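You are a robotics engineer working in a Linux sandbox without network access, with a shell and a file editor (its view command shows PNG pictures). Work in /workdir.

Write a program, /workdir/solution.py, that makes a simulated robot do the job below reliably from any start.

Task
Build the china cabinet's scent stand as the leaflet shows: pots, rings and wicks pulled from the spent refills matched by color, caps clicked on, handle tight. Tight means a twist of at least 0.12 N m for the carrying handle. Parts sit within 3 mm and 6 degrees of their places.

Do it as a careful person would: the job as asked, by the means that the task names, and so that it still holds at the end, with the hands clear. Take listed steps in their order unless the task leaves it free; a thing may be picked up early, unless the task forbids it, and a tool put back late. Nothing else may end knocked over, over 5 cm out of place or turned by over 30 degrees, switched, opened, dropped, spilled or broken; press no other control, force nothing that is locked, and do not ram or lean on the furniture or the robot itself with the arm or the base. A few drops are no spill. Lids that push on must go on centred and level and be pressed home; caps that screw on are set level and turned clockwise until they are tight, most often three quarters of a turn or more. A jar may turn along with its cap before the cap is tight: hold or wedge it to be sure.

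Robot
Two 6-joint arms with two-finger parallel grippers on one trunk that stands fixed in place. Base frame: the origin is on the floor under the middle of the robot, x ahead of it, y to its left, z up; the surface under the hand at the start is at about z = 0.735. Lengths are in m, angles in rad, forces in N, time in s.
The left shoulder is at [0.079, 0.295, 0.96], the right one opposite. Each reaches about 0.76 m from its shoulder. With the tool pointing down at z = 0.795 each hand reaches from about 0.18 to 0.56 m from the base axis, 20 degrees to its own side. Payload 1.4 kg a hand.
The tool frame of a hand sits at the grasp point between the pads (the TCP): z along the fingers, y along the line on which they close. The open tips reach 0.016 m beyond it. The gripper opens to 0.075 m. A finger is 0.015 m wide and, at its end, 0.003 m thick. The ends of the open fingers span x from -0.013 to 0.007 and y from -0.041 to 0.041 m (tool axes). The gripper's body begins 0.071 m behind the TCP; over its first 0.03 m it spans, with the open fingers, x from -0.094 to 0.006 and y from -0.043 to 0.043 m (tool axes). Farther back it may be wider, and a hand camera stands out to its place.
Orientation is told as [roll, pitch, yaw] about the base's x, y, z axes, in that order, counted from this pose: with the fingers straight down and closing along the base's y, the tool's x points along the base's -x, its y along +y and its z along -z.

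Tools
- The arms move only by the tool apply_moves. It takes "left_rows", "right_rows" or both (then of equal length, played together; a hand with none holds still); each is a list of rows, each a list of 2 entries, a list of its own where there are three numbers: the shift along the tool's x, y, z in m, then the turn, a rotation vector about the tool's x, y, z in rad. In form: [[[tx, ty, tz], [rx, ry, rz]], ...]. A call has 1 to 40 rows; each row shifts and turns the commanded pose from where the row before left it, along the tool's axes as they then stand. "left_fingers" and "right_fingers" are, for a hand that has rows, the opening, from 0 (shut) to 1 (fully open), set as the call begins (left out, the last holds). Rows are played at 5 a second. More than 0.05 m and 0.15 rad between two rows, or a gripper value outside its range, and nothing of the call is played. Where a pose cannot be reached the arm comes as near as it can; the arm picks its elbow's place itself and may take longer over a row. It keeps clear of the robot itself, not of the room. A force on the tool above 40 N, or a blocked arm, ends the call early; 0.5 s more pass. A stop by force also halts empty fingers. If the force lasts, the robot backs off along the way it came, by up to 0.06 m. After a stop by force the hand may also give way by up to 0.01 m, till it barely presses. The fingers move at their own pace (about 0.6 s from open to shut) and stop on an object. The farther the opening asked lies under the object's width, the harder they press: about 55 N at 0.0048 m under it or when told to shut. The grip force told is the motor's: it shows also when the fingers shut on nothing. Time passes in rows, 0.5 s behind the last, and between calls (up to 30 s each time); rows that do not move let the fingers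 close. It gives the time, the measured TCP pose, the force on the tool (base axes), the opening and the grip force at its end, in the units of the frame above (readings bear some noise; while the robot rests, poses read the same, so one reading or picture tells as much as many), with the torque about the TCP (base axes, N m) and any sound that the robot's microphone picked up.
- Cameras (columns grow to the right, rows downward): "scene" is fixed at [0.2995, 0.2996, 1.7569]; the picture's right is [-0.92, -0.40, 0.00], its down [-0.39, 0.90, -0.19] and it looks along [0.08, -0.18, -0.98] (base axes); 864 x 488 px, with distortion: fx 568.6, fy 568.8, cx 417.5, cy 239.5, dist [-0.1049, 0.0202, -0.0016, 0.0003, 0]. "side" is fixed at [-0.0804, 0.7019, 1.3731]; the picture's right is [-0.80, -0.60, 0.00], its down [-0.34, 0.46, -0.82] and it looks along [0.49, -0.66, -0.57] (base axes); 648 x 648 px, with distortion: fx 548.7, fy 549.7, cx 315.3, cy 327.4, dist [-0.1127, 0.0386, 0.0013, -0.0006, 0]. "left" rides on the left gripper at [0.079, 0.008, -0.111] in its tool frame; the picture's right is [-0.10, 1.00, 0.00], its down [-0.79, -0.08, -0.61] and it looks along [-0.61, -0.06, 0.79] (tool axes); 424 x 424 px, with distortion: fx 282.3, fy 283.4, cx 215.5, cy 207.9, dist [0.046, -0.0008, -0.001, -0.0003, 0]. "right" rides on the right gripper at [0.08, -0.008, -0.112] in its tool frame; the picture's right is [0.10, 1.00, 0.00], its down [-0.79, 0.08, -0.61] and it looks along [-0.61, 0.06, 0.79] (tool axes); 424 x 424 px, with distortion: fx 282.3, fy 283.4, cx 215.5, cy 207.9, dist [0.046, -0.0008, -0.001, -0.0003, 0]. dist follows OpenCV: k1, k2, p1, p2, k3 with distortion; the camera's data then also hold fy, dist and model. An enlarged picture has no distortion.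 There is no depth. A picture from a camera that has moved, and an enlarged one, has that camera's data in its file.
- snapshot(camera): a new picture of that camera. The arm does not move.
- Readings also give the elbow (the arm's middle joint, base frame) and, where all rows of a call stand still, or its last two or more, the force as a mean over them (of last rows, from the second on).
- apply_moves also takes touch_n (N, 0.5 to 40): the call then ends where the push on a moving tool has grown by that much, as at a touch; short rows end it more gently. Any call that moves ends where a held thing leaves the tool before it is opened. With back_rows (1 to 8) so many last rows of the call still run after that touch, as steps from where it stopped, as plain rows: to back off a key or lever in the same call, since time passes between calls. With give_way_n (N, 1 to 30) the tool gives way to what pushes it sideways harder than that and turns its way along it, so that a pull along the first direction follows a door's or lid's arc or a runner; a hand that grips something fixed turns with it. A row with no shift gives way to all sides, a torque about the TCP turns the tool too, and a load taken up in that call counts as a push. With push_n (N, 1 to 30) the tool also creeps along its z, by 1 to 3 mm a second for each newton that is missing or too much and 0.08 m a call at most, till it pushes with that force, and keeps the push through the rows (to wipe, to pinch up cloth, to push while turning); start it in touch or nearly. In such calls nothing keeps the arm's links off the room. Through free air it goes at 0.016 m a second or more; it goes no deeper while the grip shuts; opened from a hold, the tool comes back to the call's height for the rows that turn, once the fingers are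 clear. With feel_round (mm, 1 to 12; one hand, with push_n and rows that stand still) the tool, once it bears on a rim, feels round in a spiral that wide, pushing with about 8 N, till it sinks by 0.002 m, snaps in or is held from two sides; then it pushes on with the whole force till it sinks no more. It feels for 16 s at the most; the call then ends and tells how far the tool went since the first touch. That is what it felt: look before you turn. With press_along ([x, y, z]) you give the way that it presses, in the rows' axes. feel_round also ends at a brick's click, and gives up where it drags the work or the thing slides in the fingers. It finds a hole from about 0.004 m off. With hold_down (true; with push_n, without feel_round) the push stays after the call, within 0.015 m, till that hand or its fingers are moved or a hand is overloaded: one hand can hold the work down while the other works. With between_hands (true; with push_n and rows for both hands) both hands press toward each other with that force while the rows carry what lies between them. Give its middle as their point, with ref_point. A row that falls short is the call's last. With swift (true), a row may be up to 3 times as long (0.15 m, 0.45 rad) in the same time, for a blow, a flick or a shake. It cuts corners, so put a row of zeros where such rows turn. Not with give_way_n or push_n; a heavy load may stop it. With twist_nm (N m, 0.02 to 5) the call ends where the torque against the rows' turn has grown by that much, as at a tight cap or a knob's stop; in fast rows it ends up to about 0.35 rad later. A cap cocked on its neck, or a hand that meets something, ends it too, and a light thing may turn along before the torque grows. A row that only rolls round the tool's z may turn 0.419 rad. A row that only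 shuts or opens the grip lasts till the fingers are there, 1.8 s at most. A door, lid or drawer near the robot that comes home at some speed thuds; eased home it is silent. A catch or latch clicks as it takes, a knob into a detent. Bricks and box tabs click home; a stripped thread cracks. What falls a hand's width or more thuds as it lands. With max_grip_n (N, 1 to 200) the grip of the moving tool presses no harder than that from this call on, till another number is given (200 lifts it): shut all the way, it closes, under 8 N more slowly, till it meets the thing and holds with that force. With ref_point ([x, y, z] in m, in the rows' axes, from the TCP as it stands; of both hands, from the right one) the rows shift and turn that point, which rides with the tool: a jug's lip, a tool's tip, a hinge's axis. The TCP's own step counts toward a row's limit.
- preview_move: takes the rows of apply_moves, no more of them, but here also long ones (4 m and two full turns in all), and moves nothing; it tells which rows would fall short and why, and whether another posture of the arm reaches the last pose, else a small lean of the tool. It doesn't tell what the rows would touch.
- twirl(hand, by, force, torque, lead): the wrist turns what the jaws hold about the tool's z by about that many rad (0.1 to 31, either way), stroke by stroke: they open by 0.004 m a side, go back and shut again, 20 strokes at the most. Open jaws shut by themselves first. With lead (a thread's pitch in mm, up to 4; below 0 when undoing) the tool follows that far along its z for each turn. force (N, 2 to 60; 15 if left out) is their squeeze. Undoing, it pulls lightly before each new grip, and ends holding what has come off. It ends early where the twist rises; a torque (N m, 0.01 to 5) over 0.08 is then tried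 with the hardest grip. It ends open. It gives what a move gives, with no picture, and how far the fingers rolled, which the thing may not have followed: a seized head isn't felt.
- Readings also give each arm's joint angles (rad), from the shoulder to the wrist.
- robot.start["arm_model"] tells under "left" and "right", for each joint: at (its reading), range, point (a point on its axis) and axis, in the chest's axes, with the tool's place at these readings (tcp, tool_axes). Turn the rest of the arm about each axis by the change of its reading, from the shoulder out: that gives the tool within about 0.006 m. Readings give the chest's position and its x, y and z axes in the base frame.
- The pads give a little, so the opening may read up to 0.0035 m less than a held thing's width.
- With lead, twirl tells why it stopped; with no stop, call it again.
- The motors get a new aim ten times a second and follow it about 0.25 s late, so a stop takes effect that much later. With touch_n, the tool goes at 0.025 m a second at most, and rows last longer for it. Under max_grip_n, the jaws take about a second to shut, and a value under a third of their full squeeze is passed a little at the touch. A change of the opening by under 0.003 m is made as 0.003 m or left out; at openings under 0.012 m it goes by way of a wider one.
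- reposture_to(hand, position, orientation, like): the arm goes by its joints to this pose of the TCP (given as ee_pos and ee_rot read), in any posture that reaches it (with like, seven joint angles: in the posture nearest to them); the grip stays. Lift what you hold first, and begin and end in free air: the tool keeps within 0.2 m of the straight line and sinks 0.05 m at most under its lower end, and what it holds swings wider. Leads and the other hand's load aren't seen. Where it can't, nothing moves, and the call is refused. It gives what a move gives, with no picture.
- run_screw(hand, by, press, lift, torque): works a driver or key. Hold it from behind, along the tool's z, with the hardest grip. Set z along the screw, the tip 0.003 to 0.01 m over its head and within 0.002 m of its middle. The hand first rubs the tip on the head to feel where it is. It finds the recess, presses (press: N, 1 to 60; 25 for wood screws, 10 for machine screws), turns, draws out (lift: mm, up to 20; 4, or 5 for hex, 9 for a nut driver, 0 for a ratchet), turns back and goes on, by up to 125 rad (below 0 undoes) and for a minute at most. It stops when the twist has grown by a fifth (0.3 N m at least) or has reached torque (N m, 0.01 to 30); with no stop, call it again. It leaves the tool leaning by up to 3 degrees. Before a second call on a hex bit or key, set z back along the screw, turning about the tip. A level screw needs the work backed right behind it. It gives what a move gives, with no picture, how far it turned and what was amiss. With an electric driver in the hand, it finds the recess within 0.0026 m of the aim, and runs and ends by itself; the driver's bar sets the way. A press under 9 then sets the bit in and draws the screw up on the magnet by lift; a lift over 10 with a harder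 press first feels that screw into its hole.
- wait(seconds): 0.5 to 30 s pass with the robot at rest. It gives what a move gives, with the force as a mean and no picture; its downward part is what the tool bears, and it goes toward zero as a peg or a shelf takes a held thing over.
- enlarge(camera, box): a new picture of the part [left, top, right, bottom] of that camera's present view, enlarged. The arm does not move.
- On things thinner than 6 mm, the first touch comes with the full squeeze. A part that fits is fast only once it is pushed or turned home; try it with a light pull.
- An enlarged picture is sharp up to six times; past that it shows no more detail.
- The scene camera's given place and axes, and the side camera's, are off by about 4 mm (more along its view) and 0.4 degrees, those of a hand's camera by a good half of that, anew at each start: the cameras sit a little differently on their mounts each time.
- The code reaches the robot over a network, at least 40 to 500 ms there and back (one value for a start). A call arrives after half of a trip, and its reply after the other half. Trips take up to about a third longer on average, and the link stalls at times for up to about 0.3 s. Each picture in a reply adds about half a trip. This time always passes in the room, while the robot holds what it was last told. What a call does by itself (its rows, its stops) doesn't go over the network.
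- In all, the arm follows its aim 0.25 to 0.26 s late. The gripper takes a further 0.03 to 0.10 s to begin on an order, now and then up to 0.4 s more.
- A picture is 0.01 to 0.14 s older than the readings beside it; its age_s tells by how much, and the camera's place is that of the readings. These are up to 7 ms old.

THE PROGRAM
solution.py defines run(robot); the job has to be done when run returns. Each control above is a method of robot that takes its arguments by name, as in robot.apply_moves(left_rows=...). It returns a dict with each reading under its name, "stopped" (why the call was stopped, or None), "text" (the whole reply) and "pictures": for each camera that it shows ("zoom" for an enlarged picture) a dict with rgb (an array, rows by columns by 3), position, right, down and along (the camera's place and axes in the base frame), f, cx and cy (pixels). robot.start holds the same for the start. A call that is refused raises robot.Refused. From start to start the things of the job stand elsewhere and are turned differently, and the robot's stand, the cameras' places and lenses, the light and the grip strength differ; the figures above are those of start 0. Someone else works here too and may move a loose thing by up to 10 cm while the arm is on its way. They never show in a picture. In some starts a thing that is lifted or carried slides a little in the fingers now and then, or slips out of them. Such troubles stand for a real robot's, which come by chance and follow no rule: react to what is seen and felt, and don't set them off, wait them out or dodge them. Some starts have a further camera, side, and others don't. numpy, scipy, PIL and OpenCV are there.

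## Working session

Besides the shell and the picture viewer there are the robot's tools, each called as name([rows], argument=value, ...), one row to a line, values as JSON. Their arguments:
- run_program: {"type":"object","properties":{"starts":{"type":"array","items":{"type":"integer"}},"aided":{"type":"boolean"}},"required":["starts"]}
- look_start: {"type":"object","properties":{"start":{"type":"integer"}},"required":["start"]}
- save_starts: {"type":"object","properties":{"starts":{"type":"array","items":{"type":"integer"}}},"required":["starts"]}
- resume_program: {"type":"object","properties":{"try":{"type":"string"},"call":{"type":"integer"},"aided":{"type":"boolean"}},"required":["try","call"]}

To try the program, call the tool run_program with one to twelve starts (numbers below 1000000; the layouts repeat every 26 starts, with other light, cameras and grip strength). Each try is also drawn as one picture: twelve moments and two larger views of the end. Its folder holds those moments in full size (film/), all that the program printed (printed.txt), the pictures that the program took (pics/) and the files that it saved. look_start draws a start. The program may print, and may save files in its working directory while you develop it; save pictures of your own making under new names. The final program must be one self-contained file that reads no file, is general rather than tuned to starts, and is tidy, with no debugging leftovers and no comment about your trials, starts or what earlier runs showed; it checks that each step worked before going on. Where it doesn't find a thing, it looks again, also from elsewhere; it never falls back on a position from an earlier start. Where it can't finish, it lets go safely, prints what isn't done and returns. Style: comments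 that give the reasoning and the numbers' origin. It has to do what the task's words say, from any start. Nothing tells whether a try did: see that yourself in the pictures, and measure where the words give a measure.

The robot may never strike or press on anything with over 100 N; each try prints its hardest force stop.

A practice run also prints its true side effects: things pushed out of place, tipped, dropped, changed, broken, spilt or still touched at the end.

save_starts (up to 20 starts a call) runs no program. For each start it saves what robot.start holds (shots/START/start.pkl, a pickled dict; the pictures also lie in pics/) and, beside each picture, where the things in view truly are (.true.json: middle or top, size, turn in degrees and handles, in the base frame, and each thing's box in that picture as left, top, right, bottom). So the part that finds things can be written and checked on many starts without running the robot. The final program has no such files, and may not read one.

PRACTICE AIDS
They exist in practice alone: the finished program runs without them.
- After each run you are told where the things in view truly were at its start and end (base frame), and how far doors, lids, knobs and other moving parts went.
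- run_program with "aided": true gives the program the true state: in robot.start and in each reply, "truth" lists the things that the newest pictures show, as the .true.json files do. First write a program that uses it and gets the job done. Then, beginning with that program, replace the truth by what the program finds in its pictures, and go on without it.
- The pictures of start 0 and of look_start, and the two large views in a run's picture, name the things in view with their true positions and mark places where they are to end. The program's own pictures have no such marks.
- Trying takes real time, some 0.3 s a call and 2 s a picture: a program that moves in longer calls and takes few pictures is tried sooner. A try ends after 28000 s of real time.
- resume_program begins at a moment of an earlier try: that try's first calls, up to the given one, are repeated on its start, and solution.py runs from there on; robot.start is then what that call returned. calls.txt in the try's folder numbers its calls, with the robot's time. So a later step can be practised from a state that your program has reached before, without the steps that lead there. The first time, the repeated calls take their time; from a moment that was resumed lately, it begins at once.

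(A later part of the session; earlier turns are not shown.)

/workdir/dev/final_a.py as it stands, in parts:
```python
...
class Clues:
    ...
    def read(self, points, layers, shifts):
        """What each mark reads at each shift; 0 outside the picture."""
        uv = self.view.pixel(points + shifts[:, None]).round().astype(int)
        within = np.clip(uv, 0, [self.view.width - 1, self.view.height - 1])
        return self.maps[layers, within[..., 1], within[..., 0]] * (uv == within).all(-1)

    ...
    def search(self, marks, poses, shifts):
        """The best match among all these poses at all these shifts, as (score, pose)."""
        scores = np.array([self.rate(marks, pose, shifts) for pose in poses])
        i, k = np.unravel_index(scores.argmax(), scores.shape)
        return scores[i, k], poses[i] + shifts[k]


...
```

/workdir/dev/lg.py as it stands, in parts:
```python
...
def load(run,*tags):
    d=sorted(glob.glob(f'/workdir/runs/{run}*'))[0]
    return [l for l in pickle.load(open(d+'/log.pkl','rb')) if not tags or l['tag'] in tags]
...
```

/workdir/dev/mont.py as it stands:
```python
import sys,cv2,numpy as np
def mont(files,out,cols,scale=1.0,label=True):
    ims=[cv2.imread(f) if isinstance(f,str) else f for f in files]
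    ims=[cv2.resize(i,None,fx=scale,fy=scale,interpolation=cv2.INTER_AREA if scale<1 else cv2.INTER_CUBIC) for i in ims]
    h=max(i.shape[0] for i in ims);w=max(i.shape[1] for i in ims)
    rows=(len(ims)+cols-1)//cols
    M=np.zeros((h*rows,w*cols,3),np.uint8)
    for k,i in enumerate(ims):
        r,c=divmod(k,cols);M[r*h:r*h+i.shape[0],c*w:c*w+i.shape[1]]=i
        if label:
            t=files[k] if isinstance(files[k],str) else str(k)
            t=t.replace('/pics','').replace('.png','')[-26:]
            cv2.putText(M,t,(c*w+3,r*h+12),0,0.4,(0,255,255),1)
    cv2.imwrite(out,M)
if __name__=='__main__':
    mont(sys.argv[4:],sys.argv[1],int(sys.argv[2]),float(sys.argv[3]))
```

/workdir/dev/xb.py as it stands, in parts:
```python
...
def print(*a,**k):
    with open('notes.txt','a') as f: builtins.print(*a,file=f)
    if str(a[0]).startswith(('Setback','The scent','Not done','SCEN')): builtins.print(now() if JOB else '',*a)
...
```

View /workdir/pics/m4.png

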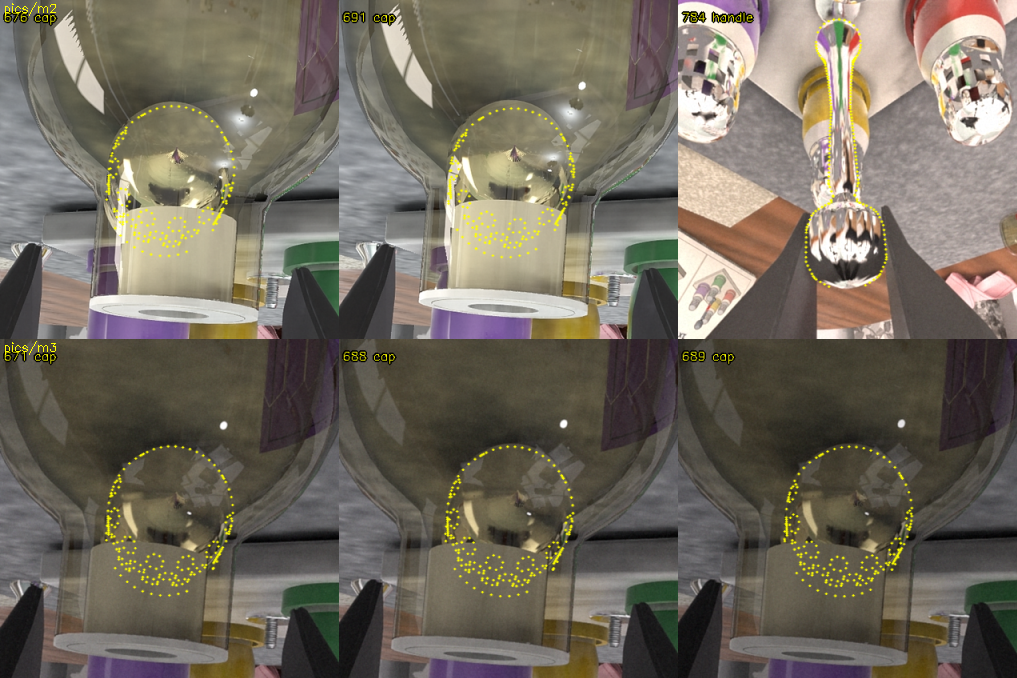

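View /workdir/pics/m1.png

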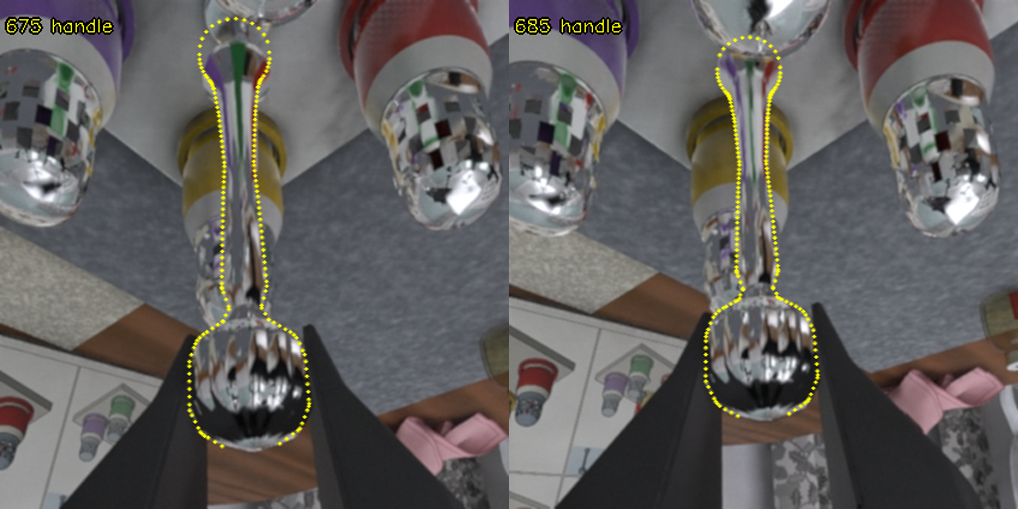

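```bash
cd /workdir; cat dev/ed.py; cat dev/full.py; cat dev/xb.py | head -120; cat dev/mock.py | head -80; cat dev/tidy.py
```

```text
def edit(p,*pairs):
    p='/workdir/'+p;s=open(p).read()
    for a,b in pairs:
        assert s.count(a)==1,(p,a,s.count(a))
        s=s.replace(a,b)
    open(p,'w').write(s)
def between(p,a,b,new):
    p='/workdir/'+p;s=open(p).read();i=s.index(a);k=s.index(b,i) if b else len(s)
    open(p,'w').write(s[:i]+new+s[k:])
def main(robot): run_job(robot)

import pickle,time
np.set_printoptions(precision=4,suppress=True,linewidth=200)
LOG=[];LIMIT=[1300,3300]
SOLIDS=dict(POT=POT,BOTTLE=BOTTLE,REFILL=REFILL,WICK=WICK,CAP=CAP,HANDLE=HANDLE,STUD=STUD)
def sname(s): return [k for k,v in SOLIDS.items() if v is s][0]
class Pk(pickle.Pickler):
    def persistent_id(s,o): return sname(o) if isinstance(o,Solid) else None
class Un(pickle.Unpickler):
    def persistent_load(s,k): return SOLIDS[k]
class Proxy:
    def __init__(s,robot): s.r=robot;s.n=0;s.start=robot.start;s.Refused=robot.Refused;s.last=None
    def __getattr__(s,k):
        if k.startswith('__') or k=='r': raise AttributeError(k)
        f=getattr(s.r,k)
        def g(**kw):
            s.n+=1
            if s.n>LIMIT[0] or time.time()-T0>LIMIT[1]: raise SystemExit('dev limit')
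            s.last=f(**kw);s.t=s.last.get('t',getattr(s,'t',0))
            return s.last
        return g
    def __getstate__(s): return dict(n=s.n,start=s.start,last=None)
def ckpt(name,job):
    job.arms[0].call('wait',seconds=0.5)
    with open(f'ck_{name}.pkl','wb') as f: Pk(f).dump(job)
    print('CKPT',name,'call',job.robot.n,'t',job.arms[0].reply['t'],'cpu',round(time.process_time()))
def restore(run,name,robot):
    import glob
    job=Un(open(glob.glob(f'/workdir/runs/{run}*/ck_{name}.pkl')[0],'rb')).load();job.robot.r=robot.r;job.robot.Refused=robot.Refused;return job
def PR(p): return None if p is None else (p.p.copy(),p.R.copy())
def keep(tag,view,**k):
    if view is None: return None
    LOG.append(dict(tag=tag,rgb=view.rgb,p=view.pose.p,R=view.pose.R,f=view.f,c=view.centre,dist=view.dist,**k));return view
def save(): pickle.dump(LOG,open('log.pkl','wb'))
def find(r,name): return [t for t in r['truth'] if name in t['name']]
def tr(robot,*names,cam='side'):
    r=robot.snapshot(camera=cam);return [(t['name'][:12],t['centre'],t['tilt'],t['yaw']) for name in names for t in find(r,name)]
def st(a,tag,why=None):
    extra=[l for l in a.reply['text'].split('\n') if not l.startswith(('left_','right_','chest','t:','left joints','right joints'))]
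    print(tag,'t',a.reply['t'],'lag',np.round((a.aim.p-a.read.p)*1e3,1),'F',np.round(a.force,1),'T',a.torque,'w',a.width,a.reply[a.name+'_gripper_force'],'|',' ; '.join(extra)[:400])
def ball(P,r): return np.array(P)+r*np.vstack([EYE,-EYE])
def fixed_zoom(robot,cam,P,rad,tag):
    v=View(robot.start['pictures'][cam]);P=np.array(P);r=robot.enlarge(camera=cam,box=v.box_round(ball(P,rad),60));return keep(tag,View(r['pictures']['zoom']),truth=r.get('truth'))
def jl(a,tag=''):
    LOG.append(dict(tag='joint',name=a.name,note=tag,qa=inverse(a.base,a.aim),q=a.q,F=a.force,T=a.torque,base=a.base,read=PR(a.read),aim=PR(a.aim)))
run_job=run
def run(robot):
    import sys,types,os
    m=types.ModuleType(Proxy.__module__);m.__dict__.update(globals());sys.modules[Proxy.__module__]=m
    try: main(Proxy(robot))
    finally: save()
# ---- hooks of the job
import io,types
class Sk(pickle.Pickler):
    def persistent_id(s,o):
        if isinstance(o,Solid): return sname(o)
        if isinstance(o,(Proxy,types.MethodType,partial,Clues)) or isinstance(o,types.FunctionType) and '<locals>' in o.__qualname__: return 'none'
        return None
    def reducer_override(s,o):
        if isinstance(o,View):
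            d={k:v for k,v in o.__dict__.items() if k not in('rgb','smooth')};return (View.__new__,(View,),d) if 0 else (mkobj,('View',d))
        if isinstance(o,Arm): return (mkobj,('Arm',{}),{k:v for k,v in o.__dict__.items() if k!='reply'})
        return NotImplemented
def mkobj(n,d):
    c=globals()[n];o=c.__new__(c);o.__dict__.update(d);return o
def dumps(*o):
    f=io.BytesIO();Sk(f).dump(o);return f.getvalue()
def snap(eyes,arm,*more): return dumps(eyes,arm,*more)
T0=time.time();JOB=[]
def now():
    j=JOB[0];return f"[{j.robot.n:4d} t{getattr(j.robot,'t',0):5.0f} r{time.time()-T0:5.0f} c{time.process_time():4.0f}]"
KIND={'pot':'pot','refill':'wick','empty refill':'refill','wick':'wick','cap':'cap','handle':'handle'}
def truth_of(thing,pose=None,T=None):
    T=T if T is not None else (JOB[0].robot.last or {}).get('truth') or []
    pose=pose or thing.pose
    c=pose(UP*(0.045 if thing.solid is REFILL else thing.solid.height/2))
    T=[t for t in T if KIND[thing.solid.name] in t['name']]
    if not T: return 'no truth'
    t=min(T,key=lambda t:norm(t['centre']-c))
    return f"est-true {np.round((c-t['centre'])*1e3,1)} tilt {np.arccos(np.clip(pose.z[2],-1,1))/DEG:.1f}/{t['tilt']} yaw {np.arctan2(pose.z[1],pose.z[0])/DEG:.0f}/{t['yaw']}"
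def lean_of(arm): return round(np.arccos(np.clip(-arm.pose.z[2],-1,1))/DEG)
def jpg(rgb): return cv2.imencode('.webp',rgb,[cv2.IMWRITE_WEBP_QUALITY,101])[1].tobytes()
def keep2(tag,view,**k):
    LOG.append(dict(tag=tag,img=jpg(view.rgb),p=view.pose.p,R=view.pose.R,f=view.f,c=view.centre,dist=view.dist,n=JOB[0].robot.n,truth=(JOB[0].robot.last or {}).get('truth'),**k))
PRESS=[]
def note(tag,*a):
    if tag=='found': return
    if tag=='cal':
        print(now(),'cal',a[0].name,a[1],'err deg',np.round(a[0].errors[:6]/DEG,1),'shift',np.round(a[0].errors[10:13]*1e3,1))
    elif tag=='top': keep2('top',a[1],state=dumps(a[0]))
    elif tag=='survey':
        r=a[0].room;print(now(),'survey loose',len(r.loose),'built',len(r.built),'missing',[str(t) for t in r.missing])
    elif tag=='stand':
        eyes,arm,view,located,before=a;keep2('stand',view,state=before,ok=located is not None)
        print(now(),'  stand',arm.name,'FAILED' if located is None else f'moved {np.round((located.pose@view.pose.inv())(eyes.room.stand.p)*1e3-eyes.room.stand.p*1e3,1)}')
    elif tag=='close':
        eyes,arm,view,thing,pose,pivot,turns,shifts,spread,score,found,fit=a
        keep2('close',view,state=dumps(eyes,arm,thing,pose,pivot,turns,shifts,spread),name=str(thing),held=arm.thing is thing,score=score,share=fit.share,fit=PR(fit.pose))
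        print(now(),'  close',arm.name,thing,'held' if arm.thing is thing else '',f'score {score:.2f} share {fit.share:.2f}/{fit.count} moved',np.round(fit.twist[:3]*1e3,1),np.round(fit.twist[3:]/DEG,1),truth_of(thing,fit.pose))
    elif tag=='clasp': print(now(),'clasp',a[1].name,a[2],'lean',lean_of(a[1]),'w',a[1].width)
    elif tag=='down': print(now(),'down',a[1].name,a[2],a[2].pose.p)
    elif tag=='above': print(now(),'above',a[1].name,a[1].thing,'lean',lean_of(a[1]),'miss',np.round((a[1].pose(a[1].held.p)-a[2].p)*1e3,1))
    elif tag=='lowered': print(now(),'lowered',a[1].thing,'height',round(a[3]*1e3,1),'miss',np.round((a[1].pose(a[1].held.p)-a[2].p)*1e3,1)[:2])
    elif tag=='left': print(now(),'left',a[2],'off seat',np.round((a[2].pose.p-a[3].p)*1e3,1))
    elif tag=='press': print(now(),'press',a[2],'lag',np.round((a[1].aim.p-a[1].read.p)*1e3),'F',a[1].force,'snap' in a[1].reply['text'])
    elif tag=='pull': print(now(),'pull',[l for l in a[1].reply['text'].split('\n') if 'heard' in l],'w',a[1].width)
    elif tag=='stroke': print(now(),'stroke turned',round(a[2]/DEG),'stops',a[3],'T',a[1].torque)
    elif tag=='check': print(now(),'check stand',f'share {a[1].share:.2f}/{a[1].count}',np.round(a[1].twist[:2]*1e3,1),round(a[1].twist[5]/DEG,1))
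    elif tag=='plan': print(now(),'plan',a[1],a[2].arm.name,f'cost {a[2].cost:.1f} at',a[1].middle,'rest',a[2].rest and a[2].rest.p)
    elif tag=='stop': print(now(),'STOP',a[0].name,a[0].q,len(a[2]),inverse(a[0].base,a[3][-1]),[l for l in a[1].split('\n') if 'reach' in l or 'stop' in l])
    elif tag=='job': JOB[:]=[a[0]];a[0].robot=a[0].eyes.robot
    else: print(now(),tag,*a)
import builtins
def print(*a,**k):
    with open('notes.txt','a') as f: builtins.print(*a,file=f)
    if str(a[0]).startswith(('Setback','The scent','Not done','SCEN')): builtins.print(now() if JOB else '',*a)
_take=Arm.take
def take(a,r):
    _take(a,r);a.force=np.array(r[a.name+'_wrist_force']);a.torque=np.array(r[a.name+'_ft_torque']);a.reply=r
Arm.take=take
"""Offline job for checking plans: the surveyed layout, perfect tracking, no physics."""
import os,sys,glob,pickle,time
sys.path.insert(0,'/workdir/dev')
exec(''.join(open(f).read() for f in sorted(glob.glob('/workdir/src/[a-g]_*.py'))))
np.set_printoptions(precision=3,suppress=True,linewidth=200)
SOLIDS=dict(POT=POT,BOTTLE=BOTTLE,REFILL=REFILL,WICK=WICK,CAP=CAP,HANDLE=HANDLE,STUD=STUD)
FIX=pickle.load(open('/workdir/dev/fix.pkl','rb'));PARTS=pickle.load(open('/workdir/dev/parts.pkl','rb'))
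EV=[]
def lean_of(arm): return round(np.arccos(np.clip(-arm.pose.z[2],-1,1))/DEG)
def note(tag,*a):
    if tag=='clasp': EV.append(f"{a[1].name[0]}:{a[2].solid.name[:3]}{lean_of(a[1])}")
    if tag=='replan': EV.append('?')
    if tag=='down': EV.append('v' if a[2].upright else '_')
    if tag=='press': arm=a[1];EV.append(f"P{lean_of(arm)}/{0.2/np.abs(jacobian(arm.base,arm.q)[2]/STIFFNESS).max():.0f}N")
    if tag=='stroke' and not a[3] and a[2]<4: EV.append(f"s{a[2]/DEG:.0f}")
class Mock:
    class Refused(Exception): pass
    def __init__(s,n): s.start=pickle.load(open(f'/workdir/shots/{n}/start.pkl','rb'));s.r={k:v for k,v in s.start.items() if k!='pictures'};s.t=0;s.calls=0;s.turned=0;s.want=0
    def apply_moves(s,**k):
        s.r.update(stopped=None,text='heard: snap' if 'snapnow' in s.__dict__ and s.__dict__.pop('snapnow') else '');s.calls+=1
        for arm in s.job.arms:
            n=arm.name;sign=-arm.side
            if n+'_fingers' in k: s.r[n+'_width']=k[n+'_fingers']*.075 or s.want
            if n+'_rows' not in k: continue
            P=arm.aim;s.t+=.7+.2*len(k[n+'_rows'])
            for p,r in k[n+'_rows']:
                assert norm(p)<=.05 and norm(r)<=.15,(p,r)
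                N=P@Pose(p,turn(r));q=inverse(arm.base,N)
                if q is None or (q<Q_LOW-.1).any() or (q>Q_HIGH+.09).any(): s.r['text']='out of reach';break
                P=N
                if 'twist_nm' in k:
                    s.turned+=norm(r)
                    if s.turned>8*np.pi: s.r['stopped']='torque';break
            q=inverse(arm.base,P);s.r[n+'_ee_pos']=P.p;s.r[n+'_ee_rot']=Rotation.from_matrix(P.R@FINGERS_DOWN).as_euler('xyz')
            s.r[n+'_joint angles']=[sign*q[0],q[1],0,q[2],q[3],sign*q[4]+np.pi/2,sign*q[5]]
        return dict(s.r)
class Blind(Eyes):
    def sight_stand(s,arm): pass
    def inspect(s,arm,thing,*a): thing.found_at(thing.pose)
    def check_colour(s,*a): pass
    def in_hand(s,arm): return True
RNG=np.random.default_rng(int(os.environ.get('SEED',0)))
class MJob(Job):
    robot=property(lambda s:s.arms[0].robot)
    def press(s,arm): s.robot.snapnow=1;return Job.press(arm)
    def survey(s):
        for a in s.arms: s.park(a)
        for t in s.room.loose:
            if getattr(t,'moved',0):
                t.moved=0;d=np.r_[RNG.normal(size=2)*3e-3,0]
                if t.upright: t.pose=Pose(flat(t.pose.p)+d+UP*MAT_Z)
                else: t.pose=lying(t.solid,flat(t.middle)+d+UP*MAT_Z,np.arctan2(t.pose.z[1],t.pose.z[0])+RNG.normal()*7*DEG,t.solid.height/2)
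        s.stale=False
    def clasp(s,arm,thing,errand,least,most):
        thing.moved=1
        s.robot.want=least if most<least+.012 and RNG.random()<.7 else most;Job.clasp(arm,thing,errand,least,most)
def job_for(s):
    m=Mock(s);job=m.job=MJob(m);r=job.room;r.stand,r.mat,r.leaflet=[Pose(*p) for p in FIX[s][1]];r.missing=[];job.eyes.__class__=Blind
    for a in job.arms: a.errors[:]=0;a.grey=1;a.follow(np.linspace(a.q,a.rest,30))
    r.loose=[Thing(SOLIDS[k],Pose(p,R),c) for k,c,p,R in PARTS[s]];return job
def build(job,wicks=True):
    r=job.room
    for c in HUES:
        pot=[t for t in r.loose if t.solid is POT and t.colour==c][0];r.loose.remove(pot);pot.pose=r.ring(c);r.built.append(pot)
        if wicks: r.built.append(Thing(WICK,r.ring(c)+UP*0.008,c));b=[t for t in r.loose if t.solid is REFILL and t.colour==c][0];b.solid=BOTTLE;b.home=b.pose
if __name__=='__main__':
    for s in map(int,sys.argv[2:]):
        job=job_for(s);EV.clear();t0=time.time()
        if sys.argv[1]=='caps': build(job)
        try:
            for i in range(90):
                if not job.advance(): break
            else: EV.append('LOOP')
        except Trouble as e: EV.append('TROUBLE '+str(e))
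        print(s,f'sim {job.robot.t:.0f} calls {job.robot.calls} cpu {time.time()-t0:.0f}',' '.join(EV),flush=True)
import glob,re,ast,sys
s=open('/workdir/src/header.txt').read()+''.join(open(f).read() for f in sorted(glob.glob('/workdir/src/[a-g]_*.py')))
s=re.sub(r"\n *finally:\n *note\('press'.*","",s)
s=re.sub(r"\n *note\(.*","",s)
s=re.sub(r"\n *before = snap\(.*","",s)
assert not re.search(r"\b(note|snap)\(",s)
s=re.sub(r"\n+(# -{20,} [a-z])",r"\n\n\n\1",s).rstrip()+"\n"
open('/workdir/solution.py','w').write(s)
# names that are defined but never used
t=ast.parse(s);defs={};uses={}
for n in ast.walk(t):
    if isinstance(n,(ast.FunctionDef,ast.ClassDef)): defs[n.name]=n.lineno
    elif isinstance(n,ast.alias): defs[n.asname or n.name]=0
    elif isinstance(n,ast.Name): (defs if isinstance(n.ctx,ast.Store) else uses)[n.id]=n.lineno
    elif isinstance(n,ast.Attribute): (defs if isinstance(n.ctx,ast.Store) else uses)[n.attr]=n.lineno
print('unused:',{k:v for k,v in defs.items() if k not in uses and not k.startswith('_')})
for f in ast.walk(t):
    if isinstance(f,ast.FunctionDef):
        st={n.id for n in ast.walk(f) if isinstance(n,ast.Name) and isinstance(n.ctx,ast.Store)}|{a.arg for a in f.args.args}
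        ld={n.id for n in ast.walk(f) if isinstance(n,ast.Name) and isinstance(n.ctx,ast.Load)}
        if st-ld-{'_'}: print('local unused',f.name,st-ld-{'_'})
        kw=[a.arg for a in f.args.args[len(f.args.args)-len(f.args.defaults):]]
L=s.split('\n');print(len(L),'lines; over 120:',sum(len(l)>120 for l in L),'max',max(map(len,L)))
```

```bash
cd /workdir; cat > dev/q40.py <<'E'
exec(open('/workdir/dev/lg.py').read())
import collections
D=collections.defaultdict(list)
for d in sorted(glob.glob('/workdir/runs/03[2-7]*')):
    if not os.path.exists(d+'/log.pkl'): continue
    for l in pickle.load(open(d+'/log.pkl','rb')):
        if l['tag']=='close':
            D[(l['name'].split()[-1],l['held'])].append((l.get('count',-1),l['share'],os.path.basename(d),l['n']))
for k,v in D.items():
    v.sort();print(k,len(v),[(c,round(s,2),d,n) for c,s,d,n in v[:6]],'median',v[len(v)//2][0])
print(l.keys())
E
python3 dev/q40.py
```

```text
('pot', False) 62 [(-1, 0.07, '034_start63', 36), (-1, 0.21, '037_start153', 126), (-1, 0.64, '037_start151', 121), (-1, 0.66, '035_start59', 57), (-1, 0.67, '037_start151', 155), (-1, 0.67, '037_start151', 59)] median -1
('pot', True) 31 [(-1, 0.72, '037_start151', 109), (-1, 0.73, '037_start179', 145), (-1, 0.73, '037_start151', 43), (-1, 0.75, '037_start151', 139), (-1, 0.76, '035_start64', 43), (-1, 0.76, '037_start151', 76)] median -1
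('refill', False) 195 [(-1, 0.3, '035_start62', 89), (-1, 0.3, '035_start66', 134), (-1, 0.34, '034_start69', 244), (-1, 0.36, '035_start61', 200), (-1, 0.37, '034_start69', 137), (-1, 0.38, '034_start69', 222)] median -1
('refill', True) 135 [(-1, 0.12, '035_start56', 100), (-1, 0.16, '034_start60', 99), (-1, 0.18, '034_start63', 113), (-1, 0.2, '035_start66', 99), (-1, 0.2, '034_start57', 97), (-1, 0.2, '035_start55', 95)] median -1
('wick', True) 37 [(-1, 0.91, '037_start179', 385), (-1, 0.91, '037_start153', 253), (-1, 0.92, '037_start179', 254), (-1, 0.93, '034_start57', 107), (-1, 0.93, '037_start135', 384), (-1, 0.93, '037_start151', 251)] median -1
('wick', False) 42 [(-1, 0.31, '034_start73', 199), (-1, 0.31, '034_start73', 185), (-1, 0.33, '034_start73', 212), (-1, 0.35, '034_start73', 230), (-1, 0.37, '034_start73', 186), (-1, 0.58, '034_start73', 198)] median -1
('handle', False) 22 [(-1, 0.47, '034_start58', 126), (-1, 0.49, '034_start75', 100), (-1, 0.51, '034_start58', 63), (-1, 0.51, '034_start58', 125), (-1, 0.58, '034_start58', 103), (-1, 0.58, '034_start75', 119)] median -1
('handle', True) 8 [(-1, 0.5, '034_start75', 129), (-1, 0.57, '037_start151', 685), (-1, 0.58, '037_start151', 675), (-1, 0.62, '037_start153', 784), (-1, 0.64, '037_start135', 737), (-1, 0.66, '037_start179', 799)] median -1
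('cap', False) 68 [(-1, 0.0, '037_start153', 676), (-1, 0.0, '037_start153', 678), (-1, 0.0, '037_start153', 691), (-1, 0.0, '037_start153', 692), (-1, 0.0, '037_start153', 693), (-1, 0.0, '037_start179', 671)] median -1
('cap', True) 35 [(-1, 0.69, '037_start153', 609), (-1, 0.7, '037_start151', 503), (-1, 0.71, '037_start151', 553), (-1, 0.72, '037_start179', 461), (-1, 0.72, '037_start135', 544), (-1, 0.74, '037_start151', 453)] median -1
dict_keys(['tag', 'img', 'p', 'R', 'f', 'c', 'dist', 'n', 'truth', 'state'])
```

```bash
cd /workdir; cat runs/03[2-7]*/notes.txt | grep '  close' | python3 -c "
import sys,re,collections
D=collections.defaultdict(list)
for l in sys.stdin:
    m=re.search(r'close \w+ (.*?) (held)? ?score ([\d.]+) share ([\d.]+)/(\d+)',l)
    if m:
        sc,sh,c=float(m[3]),float(m[4]),int(m[5]);k=m[1].split()[-1]
        ok=sh+min(sc,sh+.3)>(1.34 if k=='cap' else 1)
        if ok: D[k,m[2]].append((round(sh*max(c,12)),c,sc))
for k,v in D.items(): v.sort();print(k,len(v),v[:6],v[len(v)//2])
"; grep -n -A6 '\[ 68[89]' runs/037_start179/notes.txt | cut -c1-220 | head -20; grep -h -E 'stroke' runs/037*/notes.txt | awk '{print $0}' | cut -c1-90 | grep -B0 -E 'turned [12]?[0-9]?[0-9] '
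```

```text
('pot', None) 60 [(143, 224, 0.81), (148, 224, 0.83), (149, 222, 0.75), (149, 223, 0.8), (150, 221, 0.81), (152, 224, 0.85)] (174, 223, 0.77)
('pot', 'held') 31 [(138, 192, 0.83), (140, 192, 0.85), (142, 190, 0.8), (142, 195, 0.81), (144, 190, 0.85), (145, 191, 0.84)] (154, 188, 0.82)
('refill', None) 186 [(16, 35, 0.68), (20, 29, 0.93), (20, 41, 0.7), (26, 39, 0.73), (29, 37, 0.79), (32, 41, 0.77)] (60, 121, 0.62)
('refill', 'held') 125 [(25, 38, 0.87), (29, 50, 0.88), (29, 51, 0.84), (29, 53, 0.85), (33, 51, 0.91), (34, 50, 0.91)] (65, 112, 0.91)
('wick', 'held') 37 [(46, 47, 0.84), (60, 62, 0.77), (60, 64, 0.85), (60, 65, 0.93), (61, 64, 0.87), (61, 64, 0.95)] (64, 65, 0.87)
('wick', None) 38 [(7, 12, 0.88), (14, 38, 0.73), (30, 40, 0.91), (32, 40, 0.89), (32, 40, 0.92), (33, 40, 0.78)] (36, 40, 0.81)
('handle', None) 22 [(32, 65, 0.77), (49, 104, 0.85), (51, 100, 0.84), (67, 111, 0.95), (70, 138, 0.83), (71, 122, 0.94)] (90, 127, 0.94)
('handle', 'held') 8 [(54, 107, 0.73), (84, 102, 0.93), (86, 151, 0.87), (89, 153, 0.87), (97, 151, 0.85), (98, 158, 0.91)] (97, 151, 0.85)
('cap', None) 51 [(16, 22, 0.96), (84, 137, 0.75), (119, 175, 0.82), (124, 180, 0.77), (126, 207, 0.81), (130, 200, 0.76)] (154, 214, 0.88)
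('cap', 'held') 35 [(75, 95, 0.88), (84, 119, 0.88), (86, 110, 0.87), (86, 123, 0.88), (87, 121, 0.89), (88, 128, 0.88)] (130, 163, 0.85)
236:[ 688 t  970 r 1715 c 175]   close right cap  score 0.94 share 0.00/0 moved [0. 0. 0.] [0. 0. 0.] est-true [-3.6 12.4  0.4] tilt 90.0/90 yaw -120/150.0
237:[ 689 t  970 r 1719 c 177]   close right cap  score 0.95 share 0.00/0 moved [0. 0. 0.] [0. 0. 0.] est-true [-3.6 12.4  0.4] tilt 90.0/90 yaw -120/150.0
238-[ 690 t  970 r 1722 c 178]   close right cap  score 0.96 share 0.73/22 moved [-11.8  -7.4  -4.1] [  0.3  -1.6 -19.5] est-true [-15.4   5.   -3.7] tilt 88.8/90 yaw 40/150.0
239-[ 690 t  970 r 1722 c 178] replan cap True
240-[ 690 t  970 r 1724 c 181] plan cap right cost 1.1 at [ 0.3966 -0.045   0.7553] rest [ 0.3256 -0.0145  0.7684]
241-[ 692 t  980 r 1732 c 183]   close right cap  score 0.58 share 0.39/238 moved [12.5  6.  -2.2] [ 0.2 -0.6 15.6] est-true [-3.  11.  -5.9] tilt 88.2/90 yaw 56/150.0
242-[ 693 t  980 r 1740 c 188]   close right cap  score 0.63 share 0.38/228 moved [ 6.2  0.2 -0.7] [ 8.8 -7.4 12.1] est-true [-9.2  5.2 -4.4] tilt 77.3/90 yaw 53/150.0
243-[ 694 t  980 r 1747 c 191]   close right cap  score 0.80 share 0.85/210 moved [8.9 4.5 5.2] [ 1.5 -1.1 17.9] est-true [-6.5  9.5  1.5] tilt 90.6/90 yaw -122/150.0
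[ 750 t 1530 r 2456 c 203] stroke turned 163 stops 0 T [-0.07 -0.13  0.05]
--
[ 695 t 1075 r 1926 c 188] stroke turned 186 stops 0 T [-0.04 -0.02  0.1 ]
--
[ 792 t 1323 r 2192 c 221] stroke turned 180 stops 0 T [-0.05 -0.05  0.05]
--
[ 812 t 1140 r 2006 c 215] stroke turned 180 stops 0 T [-0.21 -0.28  0.11]
```

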